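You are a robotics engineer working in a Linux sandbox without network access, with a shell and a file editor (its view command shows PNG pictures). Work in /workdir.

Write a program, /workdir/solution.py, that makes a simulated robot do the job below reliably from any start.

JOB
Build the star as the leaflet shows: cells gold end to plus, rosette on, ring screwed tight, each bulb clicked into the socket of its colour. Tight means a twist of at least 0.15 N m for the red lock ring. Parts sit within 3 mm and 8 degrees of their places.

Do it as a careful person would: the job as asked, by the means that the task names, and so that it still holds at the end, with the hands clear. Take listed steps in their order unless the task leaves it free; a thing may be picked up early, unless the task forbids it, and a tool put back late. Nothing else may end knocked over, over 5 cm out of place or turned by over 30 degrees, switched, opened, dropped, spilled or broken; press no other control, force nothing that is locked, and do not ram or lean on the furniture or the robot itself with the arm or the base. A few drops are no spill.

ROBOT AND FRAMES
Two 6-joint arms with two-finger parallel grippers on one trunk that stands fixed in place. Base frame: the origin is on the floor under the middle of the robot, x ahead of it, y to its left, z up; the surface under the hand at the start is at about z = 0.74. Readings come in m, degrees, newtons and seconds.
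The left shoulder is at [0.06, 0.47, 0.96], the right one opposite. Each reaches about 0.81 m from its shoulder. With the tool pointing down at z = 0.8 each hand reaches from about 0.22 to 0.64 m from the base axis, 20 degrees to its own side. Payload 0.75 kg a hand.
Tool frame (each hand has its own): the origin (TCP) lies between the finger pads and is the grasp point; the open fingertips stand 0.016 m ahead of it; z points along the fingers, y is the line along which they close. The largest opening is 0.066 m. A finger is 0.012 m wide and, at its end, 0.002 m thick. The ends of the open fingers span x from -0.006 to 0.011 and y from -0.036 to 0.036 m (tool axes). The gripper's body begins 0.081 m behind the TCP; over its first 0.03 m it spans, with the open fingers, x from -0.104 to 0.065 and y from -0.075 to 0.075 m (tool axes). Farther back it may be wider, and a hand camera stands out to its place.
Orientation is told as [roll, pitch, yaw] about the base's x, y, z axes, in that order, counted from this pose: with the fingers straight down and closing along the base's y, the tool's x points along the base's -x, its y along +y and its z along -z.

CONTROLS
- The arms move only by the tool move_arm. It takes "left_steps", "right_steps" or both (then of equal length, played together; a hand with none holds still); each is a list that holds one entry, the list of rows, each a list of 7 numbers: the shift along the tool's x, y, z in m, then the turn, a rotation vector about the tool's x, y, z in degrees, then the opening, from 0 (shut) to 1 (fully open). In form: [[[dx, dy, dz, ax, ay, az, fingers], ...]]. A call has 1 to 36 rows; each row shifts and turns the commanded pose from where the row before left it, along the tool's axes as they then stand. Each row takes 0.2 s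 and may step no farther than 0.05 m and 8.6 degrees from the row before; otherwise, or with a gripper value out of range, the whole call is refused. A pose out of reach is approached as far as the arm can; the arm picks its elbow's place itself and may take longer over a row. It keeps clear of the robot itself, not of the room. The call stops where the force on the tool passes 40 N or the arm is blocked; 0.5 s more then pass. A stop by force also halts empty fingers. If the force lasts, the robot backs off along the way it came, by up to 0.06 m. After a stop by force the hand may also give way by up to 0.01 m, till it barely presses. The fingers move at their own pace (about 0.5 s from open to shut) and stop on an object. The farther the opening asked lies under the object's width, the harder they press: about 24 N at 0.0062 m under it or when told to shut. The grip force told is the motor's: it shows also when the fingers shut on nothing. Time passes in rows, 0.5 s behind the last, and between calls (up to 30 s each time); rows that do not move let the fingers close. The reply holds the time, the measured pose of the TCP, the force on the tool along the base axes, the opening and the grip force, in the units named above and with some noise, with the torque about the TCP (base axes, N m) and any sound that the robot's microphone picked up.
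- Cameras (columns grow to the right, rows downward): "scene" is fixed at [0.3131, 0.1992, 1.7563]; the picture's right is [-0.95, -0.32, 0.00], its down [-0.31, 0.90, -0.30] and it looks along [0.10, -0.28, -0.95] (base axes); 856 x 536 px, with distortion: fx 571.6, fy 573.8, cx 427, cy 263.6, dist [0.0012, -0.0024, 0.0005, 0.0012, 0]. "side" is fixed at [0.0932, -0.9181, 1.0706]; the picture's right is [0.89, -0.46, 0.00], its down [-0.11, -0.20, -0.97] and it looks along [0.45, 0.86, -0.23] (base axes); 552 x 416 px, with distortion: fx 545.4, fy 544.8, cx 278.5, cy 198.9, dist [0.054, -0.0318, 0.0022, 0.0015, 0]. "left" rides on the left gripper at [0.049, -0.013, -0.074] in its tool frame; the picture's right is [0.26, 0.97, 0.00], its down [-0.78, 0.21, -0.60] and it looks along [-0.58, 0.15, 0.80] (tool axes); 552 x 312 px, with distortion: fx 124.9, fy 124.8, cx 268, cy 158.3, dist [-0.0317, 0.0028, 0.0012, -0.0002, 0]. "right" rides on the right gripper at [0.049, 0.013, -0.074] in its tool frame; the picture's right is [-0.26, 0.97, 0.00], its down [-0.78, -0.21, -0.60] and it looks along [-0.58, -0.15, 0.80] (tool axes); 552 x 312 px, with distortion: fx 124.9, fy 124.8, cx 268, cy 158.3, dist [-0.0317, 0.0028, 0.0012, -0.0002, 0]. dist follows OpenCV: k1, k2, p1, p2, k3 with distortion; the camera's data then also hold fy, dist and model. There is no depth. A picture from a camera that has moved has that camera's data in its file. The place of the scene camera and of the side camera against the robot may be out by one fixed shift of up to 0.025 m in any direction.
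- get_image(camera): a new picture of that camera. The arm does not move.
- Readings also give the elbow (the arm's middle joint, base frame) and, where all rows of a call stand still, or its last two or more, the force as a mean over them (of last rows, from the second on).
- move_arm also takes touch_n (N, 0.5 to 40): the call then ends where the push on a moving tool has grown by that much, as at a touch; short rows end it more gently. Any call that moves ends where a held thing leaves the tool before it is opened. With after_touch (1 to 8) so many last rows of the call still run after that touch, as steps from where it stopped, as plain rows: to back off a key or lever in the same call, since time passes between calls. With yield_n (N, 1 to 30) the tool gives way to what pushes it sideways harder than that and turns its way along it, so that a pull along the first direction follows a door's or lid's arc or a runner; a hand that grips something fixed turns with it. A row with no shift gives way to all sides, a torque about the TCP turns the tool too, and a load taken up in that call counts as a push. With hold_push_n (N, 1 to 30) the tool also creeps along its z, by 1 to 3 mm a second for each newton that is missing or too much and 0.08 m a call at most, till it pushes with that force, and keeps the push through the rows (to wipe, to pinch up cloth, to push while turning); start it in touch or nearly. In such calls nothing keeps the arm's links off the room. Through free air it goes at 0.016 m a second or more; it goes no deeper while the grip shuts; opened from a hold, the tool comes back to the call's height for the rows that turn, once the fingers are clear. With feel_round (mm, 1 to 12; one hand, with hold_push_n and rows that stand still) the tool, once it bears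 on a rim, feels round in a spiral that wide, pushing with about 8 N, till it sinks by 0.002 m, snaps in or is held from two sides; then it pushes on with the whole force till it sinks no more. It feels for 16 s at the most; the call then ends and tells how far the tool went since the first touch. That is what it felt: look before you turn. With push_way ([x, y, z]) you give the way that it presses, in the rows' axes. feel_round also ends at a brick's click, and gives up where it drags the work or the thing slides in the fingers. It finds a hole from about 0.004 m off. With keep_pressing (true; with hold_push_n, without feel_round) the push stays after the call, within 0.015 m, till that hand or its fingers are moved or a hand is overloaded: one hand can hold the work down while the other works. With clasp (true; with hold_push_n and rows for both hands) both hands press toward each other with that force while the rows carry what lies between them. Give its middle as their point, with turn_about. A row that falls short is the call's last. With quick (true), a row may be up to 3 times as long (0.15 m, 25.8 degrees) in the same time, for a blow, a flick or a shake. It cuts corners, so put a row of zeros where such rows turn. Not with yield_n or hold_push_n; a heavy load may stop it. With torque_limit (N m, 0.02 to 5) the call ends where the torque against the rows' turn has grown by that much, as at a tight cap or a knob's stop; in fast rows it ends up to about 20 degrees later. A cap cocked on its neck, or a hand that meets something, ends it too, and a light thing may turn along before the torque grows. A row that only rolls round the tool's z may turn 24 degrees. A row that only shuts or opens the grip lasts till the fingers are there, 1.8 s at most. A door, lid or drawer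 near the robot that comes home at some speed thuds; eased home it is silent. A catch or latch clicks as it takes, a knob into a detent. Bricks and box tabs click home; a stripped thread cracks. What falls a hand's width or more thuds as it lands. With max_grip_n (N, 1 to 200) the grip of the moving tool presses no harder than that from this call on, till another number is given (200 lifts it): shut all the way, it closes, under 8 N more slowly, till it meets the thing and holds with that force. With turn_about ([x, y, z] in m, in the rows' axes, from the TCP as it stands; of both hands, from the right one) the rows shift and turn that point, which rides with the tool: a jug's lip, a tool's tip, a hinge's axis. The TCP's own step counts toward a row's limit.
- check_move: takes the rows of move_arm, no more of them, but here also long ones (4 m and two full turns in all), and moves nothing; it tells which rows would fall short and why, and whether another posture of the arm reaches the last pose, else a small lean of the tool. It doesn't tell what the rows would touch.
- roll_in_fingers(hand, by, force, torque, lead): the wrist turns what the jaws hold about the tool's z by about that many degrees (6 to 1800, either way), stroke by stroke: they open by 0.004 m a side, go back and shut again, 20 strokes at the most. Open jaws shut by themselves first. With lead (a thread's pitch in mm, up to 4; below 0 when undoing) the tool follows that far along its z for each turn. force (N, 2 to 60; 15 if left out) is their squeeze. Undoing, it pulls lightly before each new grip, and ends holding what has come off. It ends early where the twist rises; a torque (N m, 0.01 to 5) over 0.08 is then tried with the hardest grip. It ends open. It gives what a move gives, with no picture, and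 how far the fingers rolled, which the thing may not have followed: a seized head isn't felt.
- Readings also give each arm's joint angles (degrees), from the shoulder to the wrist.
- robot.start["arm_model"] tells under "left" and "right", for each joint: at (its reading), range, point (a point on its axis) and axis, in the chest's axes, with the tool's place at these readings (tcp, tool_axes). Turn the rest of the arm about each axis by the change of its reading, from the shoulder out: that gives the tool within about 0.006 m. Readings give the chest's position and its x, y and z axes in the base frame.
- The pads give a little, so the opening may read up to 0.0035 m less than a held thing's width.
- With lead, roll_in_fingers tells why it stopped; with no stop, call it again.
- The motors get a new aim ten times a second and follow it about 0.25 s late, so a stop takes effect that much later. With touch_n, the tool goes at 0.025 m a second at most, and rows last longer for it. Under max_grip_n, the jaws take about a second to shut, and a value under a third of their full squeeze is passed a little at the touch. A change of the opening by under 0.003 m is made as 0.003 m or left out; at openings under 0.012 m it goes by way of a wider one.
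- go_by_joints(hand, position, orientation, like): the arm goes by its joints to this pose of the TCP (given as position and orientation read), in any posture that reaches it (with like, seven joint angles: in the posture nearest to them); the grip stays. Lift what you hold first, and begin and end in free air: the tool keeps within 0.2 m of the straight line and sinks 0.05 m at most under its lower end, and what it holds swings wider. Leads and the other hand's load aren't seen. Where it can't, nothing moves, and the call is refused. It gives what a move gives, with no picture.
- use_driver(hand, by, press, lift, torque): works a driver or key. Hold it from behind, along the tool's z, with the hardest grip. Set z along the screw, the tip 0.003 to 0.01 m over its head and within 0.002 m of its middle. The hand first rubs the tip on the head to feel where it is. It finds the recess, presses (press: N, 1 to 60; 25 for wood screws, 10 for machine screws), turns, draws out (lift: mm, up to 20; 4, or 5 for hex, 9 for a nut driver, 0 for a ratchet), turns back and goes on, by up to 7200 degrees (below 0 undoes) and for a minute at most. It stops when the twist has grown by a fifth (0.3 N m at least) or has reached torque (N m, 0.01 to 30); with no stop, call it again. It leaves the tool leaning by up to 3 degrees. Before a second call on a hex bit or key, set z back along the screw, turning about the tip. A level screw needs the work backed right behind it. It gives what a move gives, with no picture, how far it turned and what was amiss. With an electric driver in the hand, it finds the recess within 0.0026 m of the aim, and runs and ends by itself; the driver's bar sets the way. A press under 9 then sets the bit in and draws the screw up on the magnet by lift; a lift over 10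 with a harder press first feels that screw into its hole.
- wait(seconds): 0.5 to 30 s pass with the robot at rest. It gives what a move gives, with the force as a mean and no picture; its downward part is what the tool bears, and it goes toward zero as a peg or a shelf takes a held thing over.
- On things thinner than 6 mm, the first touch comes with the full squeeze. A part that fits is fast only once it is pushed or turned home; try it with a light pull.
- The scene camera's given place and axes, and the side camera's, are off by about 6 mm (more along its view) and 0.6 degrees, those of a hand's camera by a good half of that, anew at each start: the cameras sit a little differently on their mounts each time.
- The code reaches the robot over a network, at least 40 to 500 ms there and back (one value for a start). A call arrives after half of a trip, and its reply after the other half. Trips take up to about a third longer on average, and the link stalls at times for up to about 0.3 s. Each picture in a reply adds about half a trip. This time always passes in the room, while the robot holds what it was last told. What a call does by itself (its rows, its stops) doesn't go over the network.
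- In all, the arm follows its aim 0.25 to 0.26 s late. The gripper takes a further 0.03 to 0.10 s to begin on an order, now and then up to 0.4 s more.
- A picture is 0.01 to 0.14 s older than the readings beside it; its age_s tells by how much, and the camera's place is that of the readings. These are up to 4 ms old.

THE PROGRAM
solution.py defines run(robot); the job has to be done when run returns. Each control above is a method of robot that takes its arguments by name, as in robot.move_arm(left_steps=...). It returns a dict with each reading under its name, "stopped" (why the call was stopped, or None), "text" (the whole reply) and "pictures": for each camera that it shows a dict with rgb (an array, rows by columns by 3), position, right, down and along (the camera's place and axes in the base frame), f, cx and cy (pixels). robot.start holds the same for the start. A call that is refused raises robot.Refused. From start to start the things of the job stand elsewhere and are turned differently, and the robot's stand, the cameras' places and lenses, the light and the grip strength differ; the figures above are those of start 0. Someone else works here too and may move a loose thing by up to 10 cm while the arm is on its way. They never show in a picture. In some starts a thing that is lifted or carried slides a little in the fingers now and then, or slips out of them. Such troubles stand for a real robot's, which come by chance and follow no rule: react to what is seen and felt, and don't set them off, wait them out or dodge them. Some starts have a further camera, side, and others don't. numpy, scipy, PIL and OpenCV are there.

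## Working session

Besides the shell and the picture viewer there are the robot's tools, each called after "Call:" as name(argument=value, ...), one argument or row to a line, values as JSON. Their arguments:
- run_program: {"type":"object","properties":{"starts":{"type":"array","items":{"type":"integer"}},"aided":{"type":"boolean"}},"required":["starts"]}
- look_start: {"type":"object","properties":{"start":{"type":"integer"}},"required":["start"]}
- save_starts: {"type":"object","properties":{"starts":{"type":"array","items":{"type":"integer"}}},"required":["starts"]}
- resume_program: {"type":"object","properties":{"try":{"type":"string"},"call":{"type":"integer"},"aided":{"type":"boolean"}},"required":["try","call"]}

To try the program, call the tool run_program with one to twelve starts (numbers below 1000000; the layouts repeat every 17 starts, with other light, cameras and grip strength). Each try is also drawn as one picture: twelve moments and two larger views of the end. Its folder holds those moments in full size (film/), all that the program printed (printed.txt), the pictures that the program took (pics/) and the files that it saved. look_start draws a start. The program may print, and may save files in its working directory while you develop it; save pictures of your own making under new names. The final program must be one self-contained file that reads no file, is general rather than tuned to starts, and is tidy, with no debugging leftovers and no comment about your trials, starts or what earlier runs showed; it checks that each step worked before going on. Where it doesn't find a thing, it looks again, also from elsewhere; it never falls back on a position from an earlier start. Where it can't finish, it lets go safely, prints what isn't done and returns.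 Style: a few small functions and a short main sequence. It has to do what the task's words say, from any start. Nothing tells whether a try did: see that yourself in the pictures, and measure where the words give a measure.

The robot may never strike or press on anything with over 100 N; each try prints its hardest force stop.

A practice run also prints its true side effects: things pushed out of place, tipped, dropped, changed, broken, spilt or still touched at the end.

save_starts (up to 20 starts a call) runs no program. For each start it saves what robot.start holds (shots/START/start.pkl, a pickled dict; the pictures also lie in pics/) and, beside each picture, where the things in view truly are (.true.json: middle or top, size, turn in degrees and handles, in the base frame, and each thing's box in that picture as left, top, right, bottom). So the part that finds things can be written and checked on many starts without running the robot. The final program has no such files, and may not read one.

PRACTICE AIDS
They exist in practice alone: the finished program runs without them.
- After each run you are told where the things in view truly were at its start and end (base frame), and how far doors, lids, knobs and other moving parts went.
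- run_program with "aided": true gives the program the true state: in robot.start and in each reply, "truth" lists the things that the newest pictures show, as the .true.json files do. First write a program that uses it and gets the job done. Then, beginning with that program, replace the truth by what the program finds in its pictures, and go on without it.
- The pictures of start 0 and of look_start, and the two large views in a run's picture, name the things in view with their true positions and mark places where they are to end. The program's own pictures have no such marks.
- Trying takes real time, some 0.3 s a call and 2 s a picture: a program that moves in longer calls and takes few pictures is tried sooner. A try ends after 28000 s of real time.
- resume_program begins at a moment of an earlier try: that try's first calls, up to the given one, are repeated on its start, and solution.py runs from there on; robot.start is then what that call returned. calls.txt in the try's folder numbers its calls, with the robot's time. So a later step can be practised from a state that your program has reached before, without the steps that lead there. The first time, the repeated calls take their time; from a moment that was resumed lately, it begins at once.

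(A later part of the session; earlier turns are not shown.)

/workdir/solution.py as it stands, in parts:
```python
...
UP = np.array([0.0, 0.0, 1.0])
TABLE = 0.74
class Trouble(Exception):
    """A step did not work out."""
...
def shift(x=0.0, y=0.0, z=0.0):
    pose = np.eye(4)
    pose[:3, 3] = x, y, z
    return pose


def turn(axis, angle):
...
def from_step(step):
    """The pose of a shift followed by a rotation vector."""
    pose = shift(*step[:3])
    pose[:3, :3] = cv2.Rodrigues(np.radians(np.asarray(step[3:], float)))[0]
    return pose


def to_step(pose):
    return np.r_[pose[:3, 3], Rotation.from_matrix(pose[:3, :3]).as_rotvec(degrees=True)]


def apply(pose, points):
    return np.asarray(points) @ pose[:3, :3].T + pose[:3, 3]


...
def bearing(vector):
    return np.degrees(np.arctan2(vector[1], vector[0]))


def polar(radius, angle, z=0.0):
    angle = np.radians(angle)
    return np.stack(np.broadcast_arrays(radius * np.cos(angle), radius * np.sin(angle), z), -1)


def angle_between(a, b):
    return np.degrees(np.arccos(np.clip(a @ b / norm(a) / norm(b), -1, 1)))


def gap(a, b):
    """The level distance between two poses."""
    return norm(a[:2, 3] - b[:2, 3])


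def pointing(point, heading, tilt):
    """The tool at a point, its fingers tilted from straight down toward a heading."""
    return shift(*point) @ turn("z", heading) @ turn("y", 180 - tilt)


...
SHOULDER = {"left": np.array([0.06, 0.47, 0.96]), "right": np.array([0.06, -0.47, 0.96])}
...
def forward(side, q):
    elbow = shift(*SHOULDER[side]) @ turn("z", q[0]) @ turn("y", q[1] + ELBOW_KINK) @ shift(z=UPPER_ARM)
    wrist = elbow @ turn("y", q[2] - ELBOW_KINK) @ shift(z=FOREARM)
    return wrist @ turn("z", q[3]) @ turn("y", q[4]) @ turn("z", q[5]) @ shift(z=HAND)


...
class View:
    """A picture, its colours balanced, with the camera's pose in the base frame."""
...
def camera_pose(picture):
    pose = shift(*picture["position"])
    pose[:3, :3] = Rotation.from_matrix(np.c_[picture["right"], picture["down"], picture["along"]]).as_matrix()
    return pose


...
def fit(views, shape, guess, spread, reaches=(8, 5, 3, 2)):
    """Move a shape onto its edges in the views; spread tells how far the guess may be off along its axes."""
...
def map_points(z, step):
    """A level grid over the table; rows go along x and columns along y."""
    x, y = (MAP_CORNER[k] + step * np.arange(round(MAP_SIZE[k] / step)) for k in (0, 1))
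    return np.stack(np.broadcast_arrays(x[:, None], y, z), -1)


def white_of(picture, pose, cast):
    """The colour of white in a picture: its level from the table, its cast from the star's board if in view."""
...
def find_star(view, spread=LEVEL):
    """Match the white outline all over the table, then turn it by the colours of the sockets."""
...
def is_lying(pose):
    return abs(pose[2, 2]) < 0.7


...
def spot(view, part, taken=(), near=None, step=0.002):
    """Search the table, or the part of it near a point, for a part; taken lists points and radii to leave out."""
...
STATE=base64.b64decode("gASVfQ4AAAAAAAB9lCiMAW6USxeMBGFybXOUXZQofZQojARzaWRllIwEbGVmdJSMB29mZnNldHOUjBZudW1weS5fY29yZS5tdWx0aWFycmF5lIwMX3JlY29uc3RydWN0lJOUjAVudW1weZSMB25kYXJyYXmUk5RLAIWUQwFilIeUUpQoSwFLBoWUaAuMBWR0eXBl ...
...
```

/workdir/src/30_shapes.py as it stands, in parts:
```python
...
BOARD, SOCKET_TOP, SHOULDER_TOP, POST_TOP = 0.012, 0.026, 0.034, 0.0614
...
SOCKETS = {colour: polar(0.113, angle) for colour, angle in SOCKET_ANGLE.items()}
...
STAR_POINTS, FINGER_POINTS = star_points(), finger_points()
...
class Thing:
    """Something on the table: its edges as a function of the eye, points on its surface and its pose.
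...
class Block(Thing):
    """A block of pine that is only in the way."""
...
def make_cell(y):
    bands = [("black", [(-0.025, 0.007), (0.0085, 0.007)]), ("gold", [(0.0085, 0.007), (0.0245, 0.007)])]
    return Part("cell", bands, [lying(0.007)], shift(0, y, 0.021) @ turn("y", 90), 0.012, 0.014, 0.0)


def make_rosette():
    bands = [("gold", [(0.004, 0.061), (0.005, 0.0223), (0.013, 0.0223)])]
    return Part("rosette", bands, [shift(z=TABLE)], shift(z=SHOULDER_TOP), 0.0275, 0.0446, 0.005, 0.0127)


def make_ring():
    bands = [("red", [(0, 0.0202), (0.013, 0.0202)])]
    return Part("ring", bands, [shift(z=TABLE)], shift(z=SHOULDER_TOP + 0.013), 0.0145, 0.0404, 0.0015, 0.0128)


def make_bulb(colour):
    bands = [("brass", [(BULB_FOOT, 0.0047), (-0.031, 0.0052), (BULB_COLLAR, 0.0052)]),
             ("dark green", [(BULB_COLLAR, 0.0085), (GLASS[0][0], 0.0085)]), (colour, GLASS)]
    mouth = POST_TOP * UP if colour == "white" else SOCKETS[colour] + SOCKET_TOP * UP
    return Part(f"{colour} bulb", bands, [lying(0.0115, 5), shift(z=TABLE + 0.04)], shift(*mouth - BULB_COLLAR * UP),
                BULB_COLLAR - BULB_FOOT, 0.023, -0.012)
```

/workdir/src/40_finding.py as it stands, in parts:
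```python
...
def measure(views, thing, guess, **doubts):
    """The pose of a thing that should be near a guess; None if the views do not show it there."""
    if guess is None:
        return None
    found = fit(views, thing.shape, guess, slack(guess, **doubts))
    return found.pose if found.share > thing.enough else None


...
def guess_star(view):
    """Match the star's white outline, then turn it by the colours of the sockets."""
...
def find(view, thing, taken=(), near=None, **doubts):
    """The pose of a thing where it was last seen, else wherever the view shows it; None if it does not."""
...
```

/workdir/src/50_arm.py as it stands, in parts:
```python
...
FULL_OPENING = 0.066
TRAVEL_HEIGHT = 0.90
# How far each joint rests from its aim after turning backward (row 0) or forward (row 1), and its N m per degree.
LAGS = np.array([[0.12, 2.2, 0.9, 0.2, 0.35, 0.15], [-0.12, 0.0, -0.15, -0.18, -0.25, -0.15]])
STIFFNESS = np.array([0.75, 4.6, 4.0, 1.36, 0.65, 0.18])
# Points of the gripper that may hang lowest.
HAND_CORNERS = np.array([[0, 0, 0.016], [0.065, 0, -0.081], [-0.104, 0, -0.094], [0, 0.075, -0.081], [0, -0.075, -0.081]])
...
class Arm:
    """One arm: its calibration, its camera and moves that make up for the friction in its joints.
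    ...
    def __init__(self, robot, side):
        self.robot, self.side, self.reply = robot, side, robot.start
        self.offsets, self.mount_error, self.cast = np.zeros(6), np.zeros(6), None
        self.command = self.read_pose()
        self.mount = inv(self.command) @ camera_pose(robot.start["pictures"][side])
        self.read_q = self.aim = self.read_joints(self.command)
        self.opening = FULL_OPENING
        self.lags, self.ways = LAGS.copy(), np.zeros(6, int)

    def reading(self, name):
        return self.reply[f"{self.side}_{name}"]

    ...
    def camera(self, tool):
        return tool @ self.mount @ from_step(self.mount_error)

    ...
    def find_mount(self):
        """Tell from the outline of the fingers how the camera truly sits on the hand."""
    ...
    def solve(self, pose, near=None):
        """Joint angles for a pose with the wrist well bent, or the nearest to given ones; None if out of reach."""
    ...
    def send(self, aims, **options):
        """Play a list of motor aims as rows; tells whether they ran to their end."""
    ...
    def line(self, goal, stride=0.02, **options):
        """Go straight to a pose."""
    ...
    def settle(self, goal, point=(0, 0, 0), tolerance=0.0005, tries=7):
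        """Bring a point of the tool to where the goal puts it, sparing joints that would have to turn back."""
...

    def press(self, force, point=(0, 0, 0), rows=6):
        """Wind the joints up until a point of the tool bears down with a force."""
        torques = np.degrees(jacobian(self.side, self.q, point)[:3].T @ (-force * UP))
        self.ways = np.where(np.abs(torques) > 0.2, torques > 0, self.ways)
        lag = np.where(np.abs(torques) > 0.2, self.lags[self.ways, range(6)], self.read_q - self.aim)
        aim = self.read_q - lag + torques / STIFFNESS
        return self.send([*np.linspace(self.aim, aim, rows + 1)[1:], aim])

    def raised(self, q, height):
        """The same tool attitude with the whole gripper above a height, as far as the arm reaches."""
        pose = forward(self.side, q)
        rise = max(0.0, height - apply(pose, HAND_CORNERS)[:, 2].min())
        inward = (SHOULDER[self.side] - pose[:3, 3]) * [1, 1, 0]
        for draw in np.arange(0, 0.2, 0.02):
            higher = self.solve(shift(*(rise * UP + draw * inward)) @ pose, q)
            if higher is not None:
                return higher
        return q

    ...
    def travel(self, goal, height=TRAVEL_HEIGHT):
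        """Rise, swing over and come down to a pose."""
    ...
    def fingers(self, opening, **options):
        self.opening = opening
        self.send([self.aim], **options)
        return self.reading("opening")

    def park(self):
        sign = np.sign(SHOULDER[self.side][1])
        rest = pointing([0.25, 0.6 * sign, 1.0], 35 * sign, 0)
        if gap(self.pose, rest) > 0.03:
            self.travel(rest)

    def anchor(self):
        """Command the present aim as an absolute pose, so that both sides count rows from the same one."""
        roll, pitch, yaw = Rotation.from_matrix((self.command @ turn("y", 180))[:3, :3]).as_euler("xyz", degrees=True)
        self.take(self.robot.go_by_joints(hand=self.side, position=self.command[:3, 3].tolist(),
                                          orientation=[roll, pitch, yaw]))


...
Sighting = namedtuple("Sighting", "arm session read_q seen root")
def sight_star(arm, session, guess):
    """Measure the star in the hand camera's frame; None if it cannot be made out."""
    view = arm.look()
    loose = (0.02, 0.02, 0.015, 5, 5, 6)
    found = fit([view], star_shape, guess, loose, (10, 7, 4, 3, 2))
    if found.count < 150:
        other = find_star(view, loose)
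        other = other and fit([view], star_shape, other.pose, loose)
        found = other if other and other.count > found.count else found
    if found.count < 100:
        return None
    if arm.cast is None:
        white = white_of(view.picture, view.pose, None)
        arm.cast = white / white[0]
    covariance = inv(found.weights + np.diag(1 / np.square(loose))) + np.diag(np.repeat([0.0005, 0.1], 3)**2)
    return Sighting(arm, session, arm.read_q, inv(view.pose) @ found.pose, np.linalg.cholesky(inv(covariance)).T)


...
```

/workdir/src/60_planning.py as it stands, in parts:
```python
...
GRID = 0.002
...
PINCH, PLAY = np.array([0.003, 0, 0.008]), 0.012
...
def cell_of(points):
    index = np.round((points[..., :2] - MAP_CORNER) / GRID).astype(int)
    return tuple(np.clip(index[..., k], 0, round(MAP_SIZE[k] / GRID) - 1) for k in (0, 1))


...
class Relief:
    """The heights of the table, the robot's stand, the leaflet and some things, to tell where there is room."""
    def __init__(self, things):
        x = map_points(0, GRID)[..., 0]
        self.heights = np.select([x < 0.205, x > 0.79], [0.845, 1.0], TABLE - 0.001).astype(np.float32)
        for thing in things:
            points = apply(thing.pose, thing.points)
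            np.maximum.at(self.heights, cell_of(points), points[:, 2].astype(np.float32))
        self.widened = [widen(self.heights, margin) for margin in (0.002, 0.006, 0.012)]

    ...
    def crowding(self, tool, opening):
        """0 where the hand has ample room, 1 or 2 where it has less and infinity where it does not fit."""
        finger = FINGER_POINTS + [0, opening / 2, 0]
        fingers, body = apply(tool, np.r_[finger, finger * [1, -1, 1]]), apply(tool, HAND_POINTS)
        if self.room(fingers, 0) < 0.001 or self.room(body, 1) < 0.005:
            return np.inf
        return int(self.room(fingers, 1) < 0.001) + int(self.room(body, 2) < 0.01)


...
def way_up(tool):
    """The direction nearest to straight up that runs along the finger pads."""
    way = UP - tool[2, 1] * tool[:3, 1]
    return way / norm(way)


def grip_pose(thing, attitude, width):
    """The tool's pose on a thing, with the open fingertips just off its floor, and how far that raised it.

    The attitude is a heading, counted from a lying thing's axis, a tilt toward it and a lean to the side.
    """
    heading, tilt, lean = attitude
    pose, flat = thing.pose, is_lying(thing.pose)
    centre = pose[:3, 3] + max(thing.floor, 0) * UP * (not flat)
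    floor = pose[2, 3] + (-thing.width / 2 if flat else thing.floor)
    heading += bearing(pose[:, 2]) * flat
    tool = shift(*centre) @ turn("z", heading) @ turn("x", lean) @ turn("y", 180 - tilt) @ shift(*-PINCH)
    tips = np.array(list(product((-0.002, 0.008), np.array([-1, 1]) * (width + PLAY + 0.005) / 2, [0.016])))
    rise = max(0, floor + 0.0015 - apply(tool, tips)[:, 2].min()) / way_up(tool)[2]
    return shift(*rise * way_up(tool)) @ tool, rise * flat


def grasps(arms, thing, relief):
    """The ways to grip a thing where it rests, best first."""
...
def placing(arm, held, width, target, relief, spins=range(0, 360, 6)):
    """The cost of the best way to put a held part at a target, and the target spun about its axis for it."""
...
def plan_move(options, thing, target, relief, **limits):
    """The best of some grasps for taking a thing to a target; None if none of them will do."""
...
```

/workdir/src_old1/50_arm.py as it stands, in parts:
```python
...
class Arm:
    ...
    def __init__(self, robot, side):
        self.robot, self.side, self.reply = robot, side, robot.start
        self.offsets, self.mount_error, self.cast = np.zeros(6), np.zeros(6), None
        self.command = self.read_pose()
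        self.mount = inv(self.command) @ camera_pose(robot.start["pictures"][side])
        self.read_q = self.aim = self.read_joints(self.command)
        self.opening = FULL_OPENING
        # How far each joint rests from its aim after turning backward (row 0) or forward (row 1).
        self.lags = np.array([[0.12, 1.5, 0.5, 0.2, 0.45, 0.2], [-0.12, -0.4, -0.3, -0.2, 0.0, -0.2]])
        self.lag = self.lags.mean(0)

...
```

```bash
cd /workdir; python3 - <<'EOF'
def sub(f,a,b,n=1):
    s=open(f).read();assert a in s,(f,a);open(f,'w').write(s.replace(a,b,n))
f='src/60_planning.py'
sub(f,"[0.845, 1.0], TABLE - 0.001)","[0.845, 1.0], TABLE)")
sub(f,"        if self.room(fingers, 0) < 0.001","        fingers[:, 2] = np.maximum(fingers[:, 2], TABLE + 0.002)\n        if self.room(fingers, 0) < 0.001")
sub(f,"""    centre = pose[:3, 3] + max(thing.floor, 0) * UP * (not flat)
    floor = pose[2, 3] + (-thing.width / 2 if flat else thing.floor)
""","""    centre = pose[:3, 3] + max(thing.floor, 0) * UP
    floor = pose[2, 3] + (max(thing.floor, -thing.width / 2) if flat else thing.floor)
""")
sub('src/30_shapes.py',"0.012, 0.014, 0.0)","0.012, 0.014, -0.0055)")
f='src/50_arm.py'
sub(f,"TRAVEL_HEIGHT = 0.90","TRAVEL_HEIGHT = 0.865")
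sub(f,"        self.opening = FULL_OPENING\n","        self.opening, self.corners = FULL_OPENING, HAND_CORNERS\n")
sub(f,"apply(pose, HAND_CORNERS)[:, 2].min())","apply(pose, self.corners)[:, 2].min())")
s=open(f).read();i=s.index("    def press(self");j=s.index("    def raised(")
s=s[:i]+'''    def press(self, force, **options):
        """Go down until the tool bears with a force; tells whether something snapped in."""
        self.send([self.aim] * 3, hold_push_n=force, push_way=(-self.command[2, :3]).tolist(), **options)
        return "snap" in self.reply["text"]

'''+s[j:]
s=s.replace("# How far each joint rests from its aim after turning backward (row 0) or forward (row 1), and its N m per degree.","# How far each joint rests from its aim after turning backward (row 0) or forward (row 1).").replace("STIFFNESS = np.array([0.75, 4.6, 4.0, 1.36, 0.65, 0.18])\n","")
s=s.replace('''        other = find_star(view, loose)
        other = other and fit([view], star_shape, other.pose, loose)
        found = other if other and other.count > found.count else found
''','''        other = fit([view], star_shape, guess_star(view), loose, (10, 7, 7, 4, 3, 2))
        found = max(found, other, key=lambda entry: entry.count)
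''')
open(f,'w').write(s.rstrip()+'\n')
EOF
cat >> src/60_planning.py <<'EOF'


def free_rests(part, relief, arm, avoid=None):
    """Poses in which a part could be laid down, those with most room and well within an arm's reach first."""
    points = map_points(TABLE, 0.03).reshape(-1, 3)
    clear = cv2.distanceTransform((relief.heights < TABLE + 0.002).astype(np.uint8), cv2.DIST_L2, 3)[cell_of(points)]
    room = clear * GRID - np.abs(part.profile).max()
    reach = norm(points[:, :2] - SHOULDER[arm.side][:2], axis=1)
    usable = (room > 0.012) & (reach > 0.24) & (reach < 0.56) & (np.abs(points[:, 1]) < 0.56)
    if avoid is not None:
        usable &= norm(points[:, :2] - avoid[:2, 3], axis=1) > 0.19 + np.abs(part.profile).max()
    cost = np.abs(reach - 0.4) - 2 * np.minimum(room, 0.05) + 0.2 * norm(points - part.pose[:3, 3], axis=1)
    for point in points[usable][np.argsort(cost[usable])][:12]:
        inward = bearing(SHOULDER[arm.side] - point)
        for yaw in (0, 30, -30, 60, -60, 90, -90, 135, -135, 180) if is_lying(part.rests[0]) else (0,):
            yield shift(*point[:2]) @ turn("z", inward + yaw) @ part.rests[0]
EOF
cat > src/70_bench.py <<'EOF'


# ------------------------------------------------------------------- bench

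# Poses from which a hand camera is calibrated: distance short of the star, heading, tilt, roll and height.
LOOKOUTS = [(0, 0, 25, 0, 0.93), (0, 30, 10, -60, 0.9), (0.17, 20, 50, 0, 0.88), (0.2, -15, 30, 20, 0.95),
            (0, -35, 35, 0, 0.88), (0, -30, 10, 60, 0.9)]
AFAR = {"level": 0.02, "height": 0.02, "dip": 0.6}


class Bench:
    """The robot and what it knows of the things on the table."""

    def __init__(self, robot):
        self.robot, self.arms = robot, [Arm(robot, side) for side in SHOULDER]
        self.star = Thing("star frame", star_shape, STAR_POINTS, 0.25, 0.026, SHOULDER_TOP + 0.001)
        self.blocks = [Block("bulb holder", 0.19, 0.11, 0.018), Block("cell rest", 0.07, 0.084, 0.008)]
        self.cells, self.rosette, self.ring = [make_cell(0.04), make_cell(-0.04)], make_rosette(), make_ring()
        self.bulbs = [make_bulb(colour) for colour in ("white", *SOCKETS)]
        self.parts = [*self.cells, self.rosette, self.ring, *self.bulbs]
        self.scene_pose = camera_pose(robot.start["pictures"]["scene"])
        self.sightings, self.stars = [], []

    def set_star(self, pose):
        self.star.pose = pose
        for part in self.parts:
            part.pose = pose @ part.seat if part.seated else part.pose

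    def relief(self, *without):
        return Relief([thing for thing in [self.star, *self.blocks, *self.parts]
                       if thing.pose is not None and thing not in without])

    def taken(self, part):
        """Points and radii where something else might be mistaken for a part."""
        return ([(apply(self.star.pose, centre), 0.018) for centre in SOCKETS.values()]
                + [(self.star.pose[:3, 3], 0.062)]
                + [(other.pose[:3, 3], 0.012) for other in self.parts if other is not part and other.pose is not None])

    def overview(self):
        """Move both arms aside, and find the star in a picture of the scene camera."""
        for arm in self.arms:
            arm.park()
        for _ in range(3):
            picture = self.robot.get_image(camera="scene")["pictures"]["scene"]
            view = View(picture, self.scene_pose, white_of(picture, self.scene_pose, None))
            pose = find(view, self.star, **AFAR)
            if pose is not None:
                self.set_star(pose)
                return view
        raise Trouble("the star frame is not to be seen")

    def calibrate(self):
        """Look at the star from several sides with both hands; then bring the scene camera into line."""
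        for _ in range(3):
            self.overview()
            before, sightings = self.star.pose, []
            for arm in self.arms:
                outward = bearing(before[:3, 3] - SHOULDER[arm.side])
                for short, heading, tilt, roll, height in LOOKOUTS:
                    poses = (pointing(before[:3, 3] * [1, 1, 0] - polar(short + more, outward, -height),
                                      outward + heading, tilt) @ turn("z", roll) for more in np.arange(0, 0.3, 0.02))
                    pose = next((pose for pose in poses if arm.solve(pose) is not None), None)
                    if pose is not None:
                        arm.travel(pose)
                        sightings.append(sight_star(arm, len(self.stars), before))
                arm.park()
            self.overview()
            sightings = [sighting for sighting in sightings if sighting]
            if gap(before, self.star.pose) < 0.003 and len(sightings) >= 8:
                self.sightings += sightings
                self.stars = calibrate(self.arms, self.sightings, self.stars + [before])
                self.scene_pose = self.stars[-1] @ inv(self.star.pose) @ self.scene_pose
                return self.set_star(self.stars[-1])
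        raise Trouble("the hand cameras could not be calibrated")

    def survey(self):
        """Bring the poses of all loose things up to date; those not seen become None."""
        view = self.overview()
        for thing in self.blocks:
            thing.pose = find(view, thing)
        loose = [part for part in self.parts if not part.seated]
        for part in loose:
            part.pose = measure([view], part, part.pose)
        for part in loose:
            if part.pose is None:
                part.pose = spot(view, part, self.taken(part))

    def search(self, part):
        """Look for a part from above with the hand cameras."""
        for arm in self.arms:
            for reach, heading in ((0.45, -55), (0.45, -25), (0.4, 5), (0.3, -80)):
                heading *= np.sign(SHOULDER[arm.side][1])
                arm.travel(pointing(SHOULDER[arm.side] + polar(reach, heading, 0.04), heading, 0))
                part.pose = spot(arm.look(), part, self.taken(part))
                if part.pose is not None:
                    return
            arm.park()
        raise Trouble(f"the {part.name} is not to be seen")


# ---------------------------------------------------------------- handling

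def has_moved(before, after):
    return gap(before, after) > 0.012 or angle_between(before[:3, 2], after[:3, 2]) > 15


def in_hand(arm, view, thing, held):
    """The pose of a held thing in the tool's frame, measured anew; None if it cannot be made out."""
    found = fit([view], thing.shape, arm.pose @ held, (0.002, 0.002, 0.002, 3, 3, 3), (12, 8, 5, 3, 2))
    return inv(arm.pose) @ found.pose if found.share > 0.8 * thing.enough else None


def squared(held):
    """A pose in the tool's frame after the pads have centred the thing and brought its axis into line."""
    axis = held[:3, 2] * ([0, 1, 0] if abs(held[1, 2]) > 0.7 else [1, 0, 1])
    pose = from_step([0, 0, 0, *np.degrees(np.cross(held[:3, 2], axis / norm(axis)))]) @ held
    pose[:3, 3] = held[:3, 3] * [1, 0, 1]
    return pose


def pick(bench, thing, grasp):
    """Grip a thing and lift it; gives its pose in the tool's frame."""
    arm, planned = grasp.arm, thing.pose
    for other in bench.arms:
        if other is not arm:
            other.park()
    tool = grip_pose(thing, grasp.attitude, grasp.width)[0]
    arm.fingers(min(FULL_OPENING, grasp.width + PLAY))
    arm.travel(shift(*0.04 * way_up(tool)) @ tool)
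    thing.pose = find(arm.look(), thing, bench.taken(thing), planned[:3, 3], height=0.003, dip=1)
    if thing.pose is None or has_moved(planned, thing.pose):
        raise Trouble(f"the {thing.name} is not where it was")
    tool = grip_pose(thing, grasp.attitude, grasp.width)[0]
    arm.line(shift(*0.018 * way_up(tool)) @ tool, 0.008)
    arm.settle(shift(*0.018 * way_up(tool)) @ tool, PINCH, 0.001)
    arm.line(tool, 0.004, free=False)
    held = squared(inv(arm.pose) @ thing.pose)
    if abs(arm.fingers(0) - grasp.width + 0.0015) > 0.004:
        raise Trouble(f"the fingers missed the {thing.name}")
    arm.corners = np.r_[HAND_CORNERS, apply(held, thing.points[::50])]
    arm.line(shift(*0.035 * way_up(tool)) @ arm.pose, 0.008)
    check_grip(arm, thing, grasp.width)
    seen = in_hand(arm, arm.look(), thing, held)
    return held if seen is None else seen


def check_grip(arm, thing, width):
    if arm.reading("opening") < width - 0.006:
        raise Trouble(f"the {thing.name} slipped from the fingers")


def release(arm, width):
    """Open the fingers a little and draw the hand up and away."""
    arm.fingers(min(FULL_OPENING, width + 0.006))
    arm.corners = HAND_CORNERS
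    arm.line(shift(*0.035 * way_up(arm.pose)) @ arm.pose, 0.008, free=False)


def set_down(arm, thing, held, width, target, height=TRAVEL_HEIGHT):
    """Carry a held thing to a place on the table and leave it there."""
    arm.travel(shift(z=0.02) @ target @ inv(held), height)
    check_grip(arm, thing, width)
    arm.settle(shift(z=0.02) @ target @ inv(held), held[:3, 3], 0.001)
    arm.line(target @ inv(held), 0.004, free=False)
    thing.pose = arm.pose @ held
    release(arm, width)


def insert(bench, part, grasp, held, relief, force):
    """Bring a held part over its seat, measure both and push it home; tells whether it snapped in."""
    arm, star = grasp.arm, bench.star
    cost, target = placing(arm, held, grasp.width, star.pose @ part.seat, relief)
    if cost == np.inf:
        raise Trouble(f"the hand has no room to fit the {part.name}")
    seat, planned = inv(star.pose) @ target, star.pose
    arm.travel(shift(z=part.entry + 0.022) @ target @ inv(held))
    check_grip(arm, part, grasp.width)
    view = arm.look()
    pose = find(view, star, level=0.006, height=0.003, dip=0.5)
    if pose is None or has_moved(planned, pose):
        raise Trouble("the star frame is not where it was")
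    bench.set_star(pose)
    seen = in_hand(arm, view, part, held)
    note('hover', part.name, mm(to_step(inv(planned) @ pose)), seen is not None and mm(to_step(inv(held) @ seen)))
    goal = pose @ seat @ inv(held)
    foot = apply(held, [0, 0, 0 if is_lying(seat) else part.profile[0, 0]])
    arm.line(shift(z=part.entry + 0.004) @ goal, 0.005)
    arm.settle(shift(z=part.entry + 0.004) @ goal, foot)
    note('settled', err(arm, goal, foot), mm(to_step(inv(goal) @ arm.pose))[3:])
    snapped = arm.press(force, feel_round=5)
    note('pressed', err(arm, goal, foot), heard(arm))
    part.pose = arm.pose @ held
    return snapped
EOF
cat > exlog.py <<'EOF'

import pickle,time
LOG=[]
np.set_printoptions(linewidth=200,suppress=True,precision=2)
_look=Arm.look
def look(self):
    v=_look(self)
    LOG.append(dict(h=self.side,pic=v.picture,pose=v.pose,tool=self.pose,read_q=self.read_q,n=self.robot._n,opening=self.reading('opening'),tag=TAG[0],cast=self.cast,by=__import__('sys')._getframe(1).f_code.co_name))
    return v
Arm.look=look
TAG=['']
NOTES=[]
ROBOT=[None]
def note(*a):
    s=f'[{getattr(ROBOT[0],"_n",0)-1+BASE[0]}] '+' '.join(str(x) for x in a);NOTES.append(s)
    if LOUD[0]: print(s)
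LOUD=[True];BASE=[0]
def dump(**kw):
    pickle.dump(dict(views=LOG,**kw),open('log.pkl','wb'));open('notes.txt','w').write('\n'.join(NOTES)+'\n')
def true(r,name): return [t for t in r['truth'] if t['name']==name]
def mm(step): return np.round(np.asarray(step)*[1e3,1e3,1e3,1,1,1],1)
EOF
cat > exhelp.py <<'EOF'

def snap(robot,tag,cams=('side',)):
    for c in cams:
        try: LOG.append(dict(h=c,pic=robot.get_image(camera=c)['pictures'][c],tag=tag))
        except robot.Refused: pass
def err(a,T,pt=(0,0,0)): return np.round((apply(a.pose,pt)-apply(T,pt))*1e3,1)
def heard(a): return [l.replace('; the commanded pose is now the measured one','') for l in a.reply['text'].split('\n') if not l.startswith(('left','right','chest','time'))]
def keep(b,name='state',**kw):
    n=b.robot._n-1+BASE[0];note('kept',name)
    pickle.dump(dict(n=n,arms=[{k:x for k,x in a.__dict__.items() if k not in('robot','reply')} for a in b.arms],
      things=[{k:x for k,x in t.__dict__.items() if k in('pose','seated','width','floor')} for t in [b.star,*b.blocks,*b.parts]],scene_pose=b.scene_pose,stars=b.stars,
      sightings=[(b.arms.index(s.arm),*s[1:]) for s in b.sightings],**kw),open(f'{name}.pkl','wb'))
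def restore(robot):
    S=pickle.loads(STATE);ROBOT[0]=robot;BASE[0]=S['n']
    class R:
        start=dict(robot.start,pictures={k:dict(position=[0,0,0],right=[1,0,0],down=[0,1,0],along=[0,0,1]) for k in('left','right','scene')})
    b=Bench(R);b.robot=robot
    for a,d in zip(b.arms,S['arms']): a.__dict__.update(d);a.robot=robot;a.reply=robot.start
    for t,d in zip([b.star,*b.blocks,*b.parts],S['things']): t.__dict__.update(d)
    b.scene_pose,b.stars=S['scene_pose'],S['stars'];b.sightings=[Sighting(b.arms[s[0]],*s[1:]) for s in S['sightings']]
    return b,S
def residuals(b):
    r=np.array([mm(to_step(inv(s.arm.camera(forward(s.arm.side,s.read_q+s.arm.offsets))@s.seen)@b.stars[s.session])) for s in b.sightings])
    note('cal',len(r),'rms',np.sqrt((r**2).mean(0)),'max',np.abs(r).max(0),'z',round(b.stars[0][2,3]*1e3,1),[a.offsets.round(1) for a in b.arms])
EOF
cat > mkres.py <<'EOF'
"""mkres.py state.pkl|- exp.py : build solution.py for an experiment, with an embedded state if resumed"""
import sys,base64,glob,pickle
src=''.join(open(f).read() for f in sorted(glob.glob('src/[0-9]*.py')))
st='' if sys.argv[1]=='-' else base64.b64encode(open(sys.argv[1],'rb').read()).decode()
if st: print('resume at call',pickle.load(open(sys.argv[1],'rb'))['n'])
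open('solution.py','w').write(src+open('exlog.py').read()+open('exhelp.py').read()+f'\nimport base64\nSTATE=base64.b64decode("{st}")\n'+open(sys.argv[2]).read())
compile(open('solution.py').read(),'solution.py','exec')
EOF
cat > e10.py <<'EOF'
def run(robot):
  ROBOT[0]=robot
  try:
    b=Bench(robot)
    for a in b.arms: a.park();a.anchor();note(a.find_mount(),mm(a.mount_error))
    b.calibrate();residuals(b);b.survey();note([(p.name,p.pose is not None and (p.pose[:2,3]*1e3).round()) for p in b.blocks+b.parts])
    keep(b,'s1')
    star=b.star;rel=b.relief(star)
    ideal=bearing(SHOULDER['right']-[.4,.01,0])-18
    yaw=bearing(star.pose[:,0]);yaw+=(ideal-yaw+36)%72-36
    target=shift(.4,.01,star.pose[2,3])@turn('z',yaw)
    plan=plan_move(grasps(b.arms,star,b.relief()),star,target,rel,spins=[0]);note(plan.cost,plan.grasp.arm.side,plan.grasp.attitude)
    TAG[0]='star';held=pick(b,star,plan.grasp);a=plan.grasp.arm;note('held',mm(to_step(held)),a.reading('opening'),a.reading('force'),mm(to_step(inv(star.pose)@a.pose@held)));snap(robot,'lifted')
    set_down(a,star,held,star.width,target,TABLE+.03);note(mm(to_step(inv(target)@star.pose)))
    TAG[0]='cal';b.calibrate();residuals(b);note(mm(to_step(inv(target)@star.pose)));b.survey();keep(b,'s2')
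  finally: dump()
EOF
python3 mkres.py - e10.py
```

```text
(no output)
```

Call:
run_program(
  starts=[3,0],
  aided=true,
)

```text
start 3: the program crashed; ended at 107 s after 43 calls; force stops 0; side effects: star base is still touched; picture: runs/015_start3/film.png
truly, at the start (base frame, m): star frame middle [0.461, -0.05, 0.771], turned 173.0 degrees; gold rosette middle [0.699, 0.26, 0.746], turned 61.0 degrees; green bulb middle [0.358, -0.336, 0.751], turned 20.0 degrees; white bulb middle [0.655, -0.263, 0.751], turned -73.0 degrees; red bulb middle [0.318, -0.426, 0.751], turned -65.0 degrees; orange bulb middle [0.635, -0.356, 0.751], turned -164.0 degrees; blue bulb middle [0.472, -0.518, 0.751], turned 113.0 degrees; yellow bulb middle [0.419, -0.352, 0.751], turned 169.0 degrees; penlight cell middle [0.363, 0.227, 0.747], turned 113.0 degrees; penlight cell middle [0.457, 0.185, 0.753], turned -122.0 degrees; red lock ring middle [0.504, 0.316, 0.746], turned 176.0 degrees; bulb holder middle [0.51, -0.35, 0.749], turned -90.0 degrees; cell rest middle [0.437, 0.197, 0.744], turned -122.0 degrees
truly, at the end (base frame, m): star frame middle [0.461, -0.051, 0.771], turned 173.0 degrees; gold rosette middle [0.699, 0.26, 0.746], turned 61.0 degrees; green bulb middle [0.358, -0.336, 0.751], turned 20.0 degrees; white bulb middle [0.655, -0.263, 0.751], turned -73.0 degrees; red bulb middle [0.318, -0.426, 0.751], turned -65.0 degrees; orange bulb middle [0.635, -0.356, 0.751], turned -164.0 degrees; blue bulb middle [0.472, -0.518, 0.751], turned 113.0 degrees; yellow bulb middle [0.419, -0.352, 0.751], turned 169.0 degrees; penlight cell middle [0.363, 0.227, 0.747], turned 113.0 degrees; penlight cell middle [0.457, 0.185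, 0.753], turned -122.0 degrees; red lock ring middle [0.504, 0.316, 0.746], turned 176.0 degrees; cell rest middle [0.437, 0.197, 0.744], turned -122.0 degrees; bulb holder middle [0.51, -0.35, 0.749], turned -90.0 degrees; leaflet middle [0.851, -0.08, 0.873], turned -96.0 degrees
[3] True [ 0.9  1.8 -3.7  0.1  0.1 -0.1]
[6] True [-0.8  1.4  1.3  0.   0.2  0.1]
[34] cal 12 rms [0.36 0.35 0.34 0.2  0.13 0.09] max [0.7 0.9 0.7 0.4 0.3 0.2] z 738.7 [array([ 0.8, -0.3,  0.2, -1.2,  1.9,  3.5]), array([ 1. , -0.1,  0.6, -2.1, -0.9, -1. ])]
[35] [('bulb holder', array([ 511., -351.])), ('cell rest', array([433., 199.])), ('cell', array([456., 188.])), ('cell', array([359., 229.])), ('rosette', array([696., 265.])), ('ring', array([500., 319.])), ('white bulb', array([ 659., -262.])), ('orange bulb', array([ 637., -359.])), ('red bulb', array([ 320., -429.])), ('yellow bulb', array([ 417., -357.])), ('green bulb', array([ 357., -335.])), ('blue bulb', array([ 471., -521.]))]
[35] kept s1
[35] 1.5467370476456022 left (300, 25, 0)
Traceback (most recent call last):
  File "solution.py", line 1172, in run
    TAG[0]='star';held=pick(b,star,plan.grasp);a=plan.grasp.arm;note('held',mm(to_step(held)),a.reading('opening'),a.reading('force'),mm(to_step(inv(star.pose)@a.pose@held)));snap(robot,'lifted')
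                       ~~~~^^^^^^^^^^^^^^^^^^^
  File "solution.py", line 1057, in pick
    raise Trouble(f"the fingers missed the {thing.name}")
<run_path>.Trouble: the fingers missed the star frame

start 0: the program crashed; ended at 117 s after 42 calls; force stops 0; side effects: star base is still touched; picture: runs/015_start0/film.png
truly, at the start (base frame, m): star frame middle [0.594, -0.065, 0.771], turned 179.0 degrees; gold rosette middle [0.713, 0.17, 0.746], turned 95.0 degrees; green bulb middle [0.405, -0.199, 0.751], turned 11.0 degrees; white bulb middle [0.593, -0.486, 0.751], turned 21.0 degrees; red bulb middle [0.423, -0.294, 0.751], turned -116.0 degrees; orange bulb middle [0.725, -0.36, 0.751], turned -97.0 degrees; blue bulb middle [0.346, -0.365, 0.751], turned -121.0 degrees; yellow bulb middle [0.692, -0.272, 0.751], turned -1.0 degrees; penlight cell middle [0.332, 0.161, 0.747], turned 37.0 degrees; penlight cell middle [0.388, 0.214, 0.747], turned 108.0 degrees; red lock ring middle [0.574, 0.287, 0.746], turned 98.0 degrees; bulb holder middle [0.56, -0.35, 0.749], turned -90.0 degrees; cell rest middle [0.52, 0.19, 0.744], turned -90.0 degrees
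truly, at the end (base frame, m): star frame middle [0.595, -0.066, 0.771], turned 179.0 degrees; gold rosette middle [0.713, 0.17, 0.746], turned 95.0 degrees; green bulb middle [0.405, -0.199, 0.751], turned 11.0 degrees; white bulb middle [0.593, -0.486, 0.751], turned 21.0 degrees; red bulb middle [0.423, -0.294, 0.751], turned -116.0 degrees; orange bulb middle [0.725, -0.36, 0.751], turned -97.0 degrees; blue bulb middle [0.346, -0.365, 0.751], turned -121.0 degrees; yellow bulb middle [0.692, -0.272, 0.751], turned -1.0 degrees; penlight cell middle [0.332, 0.161, 0.747], turned 37.0 degrees; penlight cell middle [0.388, 0.214, 0.747], turned 108.0 degrees; red lock ring middle [0.574, 0.287, 0.746], turned 98.0 degrees; cell rest middle [0.52, 0.19, 0.744], turned -90.0 degrees; leaflet middle [0.886, -0.145, 0.873], turned -91.0 degrees; bulb holder middle [0.56, -0.35, 0.749], turned -90.0 degrees
[3] True [ 0.6  0.8 -0.8  0.1  0.2 -0.1]
[6] True [-1.   2.1  3.3  0.  -0.   0.2]
[34] cal 12 rms [0.24 0.28 0.26 0.15 0.1  0.07] max [0.4 0.5 0.6 0.3 0.2 0.1] z 739.3 [array([ 1.6, -0.3,  0.1, -4.8,  1. ,  4.1]), array([-0.1, -0. ,  0.5, -1.7,  1.6,  1.1])]
[35] [('bulb holder', array([ 554., -357.])), ('cell rest', array([516., 187.])), ('cell', array([327., 160.])), ('cell', array([384., 212.])), ('rosette', array([711., 167.])), ('ring', array([571., 285.])), ('white bulb', array([ 586., -492.])), ('orange bulb', array([ 724., -369.])), ('red bulb', array([ 418., -301.])), ('yellow bulb', array([ 689., -277.])), ('green bulb', array([ 399., -201.])), ('blue bulb', array([ 341., -373.]))]
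[35] kept s1
[35] 2.097671005666767 right (40, 35, 0)
Traceback (most recent call last):
  File "solution.py", line 1172, in run
    TAG[0]='star';held=pick(b,star,plan.grasp);a=plan.grasp.arm;note('held',mm(to_step(held)),a.reading('opening'),a.reading('force'),mm(to_step(inv(star.pose)@a.pose@held)));snap(robot,'lifted')
                       ~~~~^^^^^^^^^^^^^^^^^^^
  File "solution.py", line 1057, in pick
    raise Trouble(f"the fingers missed the {thing.name}")
<run_path>.Trouble: the fingers missed the star frame
```

```bash
cd /workdir; sed -i 's/        raise Trouble(f"the fingers missed the {thing.name}")/        raise Trouble(f"the fingers shut to {arm.reading('"'opening'"')} m on the {thing.name}")/' src/70_bench.py; grep -n "fingers shut" src/70_bench.py; tail -9 runs/015_start3/calls.txt; cat > e11.py <<'EOF'
def run(robot):
  try:
    b,S=restore(robot)
    star=b.star;rel=b.relief(star);star.width=.0235
    ideal=bearing(SHOULDER['right']-[.4,.01,0])-18
    yaw=bearing(star.pose[:,0]);yaw+=(ideal-yaw+36)%72-36
    target=shift(.4,.01,star.pose[2,3])@turn('z',yaw)
    plan=plan_move(grasps(b.arms,star,b.relief()),star,target,rel,spins=[0]);note(plan.cost,plan.grasp.arm.side,plan.grasp.attitude)
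    TAG[0]='star';held=pick(b,star,plan.grasp);a=plan.grasp.arm;note('held',mm(to_step(held)),a.reading('opening'),a.reading('force'),mm(to_step(inv(star.pose)@a.pose@held)));snap(robot,'lifted')
    set_down(a,star,held,star.width,target,TABLE+.03);note(mm(to_step(inv(target)@star.pose)))
    TAG[0]='cal';b.calibrate();residuals(b);note(mm(to_step(inv(target)@star.pose)));b.survey();keep(b,'s2')
  finally: dump()
EOF
python3 mkres.py runs/015_start3/s1.pkl e11.py
```

```text
139:        raise Trouble(f"the fingers shut to {arm.reading('opening')} m on the {thing.name}")
35 84.4 s get_image
36 94.2 s move_arm
37 100.8 s move_arm
38 100.9 s get_image
39 102.4 s move_arm
40 103.4 s move_arm
41 104.4 s move_arm
42 106.2 s move_arm
43 107.2 s move_arm
resume at call 35
```

Call:
resume_program(
  try="015_start3",
  call=35,
  aided=true,
)

```text
start 3: the program crashed; ended at 97 s after 6 calls; force stops 0; side effects: star base is still touched; picture: runs/016_start3/film.png
truly, at the start (base frame, m): star frame middle [0.461, -0.05, 0.771], turned 173.0 degrees; gold rosette middle [0.699, 0.26, 0.746], turned 61.0 degrees; green bulb middle [0.358, -0.336, 0.751], turned 20.0 degrees; white bulb middle [0.655, -0.263, 0.751], turned -73.0 degrees; red bulb middle [0.318, -0.426, 0.751], turned -65.0 degrees; orange bulb middle [0.635, -0.356, 0.751], turned -164.0 degrees; blue bulb middle [0.472, -0.518, 0.751], turned 113.0 degrees; yellow bulb middle [0.419, -0.352, 0.751], turned 169.0 degrees; penlight cell middle [0.363, 0.227, 0.747], turned 113.0 degrees; penlight cell middle [0.457, 0.185, 0.753], turned -122.0 degrees; red lock ring middle [0.504, 0.316, 0.746], turned 176.0 degrees; bulb holder middle [0.51, -0.35, 0.749], turned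 -90.0 degrees; cell rest middle [0.437, 0.197, 0.744], turned -122.0 degrees
truly, at the end (base frame, m): star frame middle [0.461, -0.05, 0.771], turned 173.0 degrees; gold rosette middle [0.699, 0.26, 0.746], turned 61.0 degrees; green bulb middle [0.358, -0.336, 0.751], turned 20.0 degrees; white bulb middle [0.655, -0.263, 0.751], turned -73.0 degrees; red bulb middle [0.318, -0.426, 0.751], turned -65.0 degrees; orange bulb middle [0.635, -0.356, 0.751], turned -164.0 degrees; blue bulb middle [0.472, -0.518, 0.751], turned 113.0 degrees; yellow bulb middle [0.419, -0.352, 0.751], turned 169.0 degrees; penlight cell middle [0.363, 0.227, 0.747], turned 113.0 degrees; penlight cell middle [0.457, 0.185, 0.753], turned -122.0 degrees; red lock ring middle [0.504, 0.316, 0.746], turned 176.0 degrees; cell rest middle [0.437, 0.197, 0.744], turned -122.0 degrees; bulb holder middle [0.51, -0.35, 0.749], turned -90.0 degrees; leaflet middle [0.851, -0.08, 0.873], turned -96.0 degrees
[35] 1.5467370476456022 left (300, 25, 0)
Traceback (most recent call last):
  File "solution.py", line 1168, in run
    TAG[0]='star';held=pick(b,star,plan.grasp);a=plan.grasp.arm;note('held',mm(to_step(held)),a.reading('opening'),a.reading('force'),mm(to_step(inv(star.pose)@a.pose@held)));snap(robot,'lifted')
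                       ~~~~^^^^^^^^^^^^^^^^^^^
  File "solution.py", line 1057, in pick
    raise Trouble(f"the fingers shut to {arm.reading('opening')} m on the {thing.name}")
<run_path>.Trouble: the fingers shut to 0.0339 m on the star frame
```

```bash
cd /workdir; cat > e12.py <<'EOF'
def run(robot):
  try:
    b,S=restore(robot);star=b.star;a=b.arms[0]
    T=grip_pose(star,(300,25,0),.034)[0];a.fingers(.046);a.travel(shift(z=.04)@T);v=a.look();p=find(v,star,height=.003,dip=1);note(mm(to_step(inv(star.pose)@p)));star.pose=p
    T=grip_pose(star,(300,25,0),.034)[0]
    tips=np.array([[-.002,0,.016],[.008,0,.016]])
    for z in(.022,.017,.012,.008,.004,0,-.004):
        a.line(shift(z=z)@T,.004);a.settle(shift(z=z)@T,PINCH,.0007);o=a.fingers(0,max_grip_n=200);note(z,o,apply(inv(p)@a.pose,tips).round(4).tolist());TAG[0]=str(z);a.look();a.fingers(.046)
  finally: dump()
EOF
python3 mkres.py runs/015_start3/s1.pkl e12.py
```

```text
resume at call 35
```

Call:
resume_program(
  try="015_start3",
  call=35,
  aided=true,
)

```text
start 3: the program ran to its end; ended at 143 s after 56 calls; force stops 0; side effects: none; picture: runs/017_start3/film.png
truly, at the start (base frame, m): star frame middle [0.461, -0.05, 0.771], turned 173.0 degrees; gold rosette middle [0.699, 0.26, 0.746], turned 61.0 degrees; green bulb middle [0.358, -0.336, 0.751], turned 20.0 degrees; white bulb middle [0.655, -0.263, 0.751], turned -73.0 degrees; red bulb middle [0.318, -0.426, 0.751], turned -65.0 degrees; orange bulb middle [0.635, -0.356, 0.751], turned -164.0 degrees; blue bulb middle [0.472, -0.518, 0.751], turned 113.0 degrees; yellow bulb middle [0.419, -0.352, 0.751], turned 169.0 degrees; penlight cell middle [0.363, 0.227, 0.747], turned 113.0 degrees; penlight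 cell middle [0.457, 0.185, 0.753], turned -122.0 degrees; red lock ring middle [0.504, 0.316, 0.746], turned 176.0 degrees; bulb holder middle [0.51, -0.35, 0.749], turned -90.0 degrees; cell rest middle [0.437, 0.197, 0.744], turned -122.0 degrees
truly, at the end (base frame, m): star frame middle [0.46, -0.05, 0.771], turned 173.0 degrees; gold rosette middle [0.699, 0.26, 0.746], turned 61.0 degrees; green bulb middle [0.358, -0.336, 0.751], turned 20.0 degrees; white bulb middle [0.655, -0.263, 0.751], turned -73.0 degrees; red bulb middle [0.318, -0.426, 0.751], turned -65.0 degrees; orange bulb middle [0.635, -0.356, 0.751], turned -164.0 degrees; blue bulb middle [0.472, -0.518, 0.751], turned 113.0 degrees; yellow bulb middle [0.419, -0.352, 0.751], turned 169.0 degrees; penlight cell middle [0.363, 0.227, 0.747], turned 113.0 degrees; penlight cell middle [0.457, 0.185, 0.753], turned -122.0 degrees; red lock ring middle [0.504, 0.316, 0.746], turned 176.0 degrees; cell rest middle [0.437, 0.197, 0.744], turned -122.0 degrees; bulb holder middle [0.51, -0.35, 0.749], turned -90.0 degrees; leaflet middle [0.851, -0.08, 0.873], turned -96.0 degrees
[38] [ 0.  -0.8  0.8 -0.   0.2  0.2]
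[41] 0.022 0.0245 [[-0.0047, 0.0062, 0.0624], [0.0008, -0.0011, 0.0583]]
[52] 0.017 0.0245 [[-0.0048, 0.0067, 0.0591], [0.0006, -0.0005, 0.0548]]
[60] 0.012 0.0245 [[-0.0043, 0.0054, 0.052], [0.0012, -0.0019, 0.0479]]
[65] 0.008 0.0245 [[-0.0046, 0.0064, 0.0465], [0.0009, -0.0008, 0.0423]]
[69] 0.004 0.0245 [[-0.0045, 0.0062, 0.0448], [0.0009, -0.0011, 0.0406]]
[80] 0 0.0241 [[-0.0057, 0.0073, 0.0428], [-0.0003, -0.0, 0.0386]]
[89] -0.004 0.0339 [[-0.0052, 0.0069, 0.037], [0.0002, -0.0005, 0.0329]]
```

```bash
cd /workdir; cat >> exlog.py <<'EOF'
SENDS=[]
_send=Arm.send
def send(self,aims,**o):
    r=dict(h=self.side,q0=self.read_q,aim0=self.aim,aims=np.array(aims),o=o,lags=self.lags.copy(),ways=self.ways.copy(),by=[f.name for f in __import__('traceback').extract_stack()[-4:-1]],n=self.robot._n-1+BASE[0],t0=self.reply['time'],opening=self.opening)
    d=_send(self,aims,**o);r.update(q1=self.read_q,t1=self.reply['time'],force=self.reading('force'),torque=self.reading('ft_torque'),stopped=self.reply.get('stopped'),offsets=self.offsets);SENDS.append(r);return d
Arm.send=send
EOF
sed -i 's/pickle.dump(dict(views=LOG,\*\*kw)/pickle.dump(dict(views=LOG,sends=SENDS,**kw)/' exlog.py
cat > e13.py <<'EOF'
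def run(robot):
  try:
    b,S=restore(robot);rng=np.random.default_rng(1)
    for a in b.arms:
        sg=np.sign(SHOULDER[a.side][1])
        for reach,hd,tilt,roll in((.57,-45,0,0),(.66,-30,30,0),(.45,-10,0,60),(.3,-20,0,0),(.35,-30,-38,0),(.5,-50,55,0),(.68,-50,55,0),(.45,-30,20,-80)):
            T=pointing(SHOULDER[a.side]*[1,1,0]+polar(reach,hd*sg,.84+.04*(tilt>50)),hd*sg,tilt)@turn('z',roll)
            if a.solve(T) is None: continue
            a.travel(shift(z=.04)@T);e0=err(a,shift(z=.04)@T);T=shift(*rng.normal(0,.002,2))@T;H=shift(z=.018)@T
            a.line(H,.008);e1=err(a,H);n=robot._n;a.settle(H,(0,0,0),.0006);e2=err(a,H);n=robot._n-n;a.line(T,.004,free=False);e3=err(a,T)
            a.line(shift(z=.035)@T,.008);note(a.side,reach,tilt,e0,e1,n,e2,e3,err(a,shift(z=.035)@T))
        a.park()
  finally: dump()
EOF
python3 mkres.py runs/015_start3/s1.pkl e13.py
```

```text
resume at call 35
```

Call:
resume_program(
  try="015_start3",
  call=35,
  aided=true,
)

```text
start 3: the program ran to its end; ended at 237 s after 85 calls; force stops 0; side effects: none; picture: runs/018_start3/film.png
truly, at the start (base frame, m): star frame middle [0.461, -0.05, 0.771], turned 173.0 degrees; gold rosette middle [0.699, 0.26, 0.746], turned 61.0 degrees; green bulb middle [0.358, -0.336, 0.751], turned 20.0 degrees; white bulb middle [0.655, -0.263, 0.751], turned -73.0 degrees; red bulb middle [0.318, -0.426, 0.751], turned -65.0 degrees; orange bulb middle [0.635, -0.356, 0.751], turned -164.0 degrees; blue bulb middle [0.472, -0.518, 0.751], turned 113.0 degrees; yellow bulb middle [0.419, -0.352, 0.751], turned 169.0 degrees; penlight cell middle [0.363, 0.227, 0.747], turned 113.0 degrees; penlight cell middle [0.457, 0.185, 0.753], turned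 -122.0 degrees; red lock ring middle [0.504, 0.316, 0.746], turned 176.0 degrees; bulb holder middle [0.51, -0.35, 0.749], turned -90.0 degrees; cell rest middle [0.437, 0.197, 0.744], turned -122.0 degrees
truly, at the end (base frame, m): star frame middle [0.461, -0.05, 0.771], turned 173.0 degrees; gold rosette middle [0.699, 0.26, 0.746], turned 61.0 degrees; green bulb middle [0.358, -0.336, 0.751], turned 20.0 degrees; white bulb middle [0.655, -0.263, 0.751], turned -73.0 degrees; red bulb middle [0.318, -0.426, 0.751], turned -65.0 degrees; orange bulb middle [0.635, -0.356, 0.751], turned -164.0 degrees; blue bulb middle [0.472, -0.518, 0.751], turned 113.0 degrees; yellow bulb middle [0.419, -0.352, 0.751], turned 169.0 degrees; penlight cell middle [0.363, 0.227, 0.747], turned 113.0 degrees; penlight cell middle [0.457, 0.185, 0.753], turned -122.0 degrees; red lock ring middle [0.504, 0.316, 0.746], turned 176.0 degrees; bulb holder middle [0.51, -0.35, 0.749], turned -90.0 degrees
[46] left 0.57 0 [-2.   1.7 -3.5] [-0.4 -1.9  1.5] 7 [ 1.4 -1.3  0.6] [ 1.4 -0.6 -2.4] [ -1.1   1.7 -15.7]
[50] left 0.66 30 [  0.   -0.1 -10.2] [ 0.1  0.  -0.1] 0 [ 0.1  0.  -0.1] [-0.5 -0.4  0.5] [-1.9 -0.4 -2.6]
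[61] left 0.45 0 [ 0.6  2.1 -0.9] [-0.1 -0.9  3.3] 7 [ 1.3 -1.4  1. ] [2.3 0.2 0.6] [3.  0.3 6.3]
[67] left 0.3 0 [1.7 0.3 1.8] [-0.6 -0.4 -0.1] 2 [ 0.1 -0.1 -1.3] [ 1.1 -1.2  0.2] [ 0.8 -1.5  4.1]
[72] left 0.35 -38 [-0.6  0.7 -3.9] [ 1.6 -1.3  0.5] 1 [-0.2  0.2 -1.5] [-0.6 -0.8 -0.1] [-0.8  0.3 -5. ]
[83] left 0.45 20 [-1.  -1.3  2.7] [0.7 0.4 1.3] 7 [-0.1 -0.4 -2.7] [-0.4  1.5  1.4] [-1.3  1.1 -1.3]
[93] right 0.57 0 [ -3.5  -0.9 -10.9] [-1.2  0.1 -0.8] 5 [ 0.2  0.  -1. ] [ 0.8 -1.6 -6.3] [ -2.3  -2.4 -13.1]
[101] right 0.66 30 [ -0.8  -2.7 -13.2] [ 1.5 -0.4 -0.7] 4 [0.2 0.3 0.7] [-1.2 -0.7  0.3] [-1.4  0.8 -2.5]
[106] right 0.45 0 [-1.1  1.3 -2.5] [ 1.9 -1.2  5.7] 1 [ 0.1 -0.4 -0. ] [-0.  -0.8  1. ] [ 4.3 -0.1  6.6]
[110] right 0.3 0 [-0.6 -0.3 -1.1] [0.2 0.3 0.9] 0 [0.2 0.3 0.9] [-0.6  0.5  0.9] [1.6 0.6 3.6]
[115] right 0.35 -38 [0.8 0.4 0.7] [-0.8  0.4 -0.6] 1 [-0.4 -0.3 -1.5] [-0.4 -0.3 -0. ] [-0.7 -0.8 -4. ]
[119] right 0.45 20 [-1.1  1.2  1.7] [ 0.1  0.1 -0. ] 0 [ 0.1  0.1 -0. ] [-0.7 -1.2  0.1] [-1.3 -2.5 -1.5]
```

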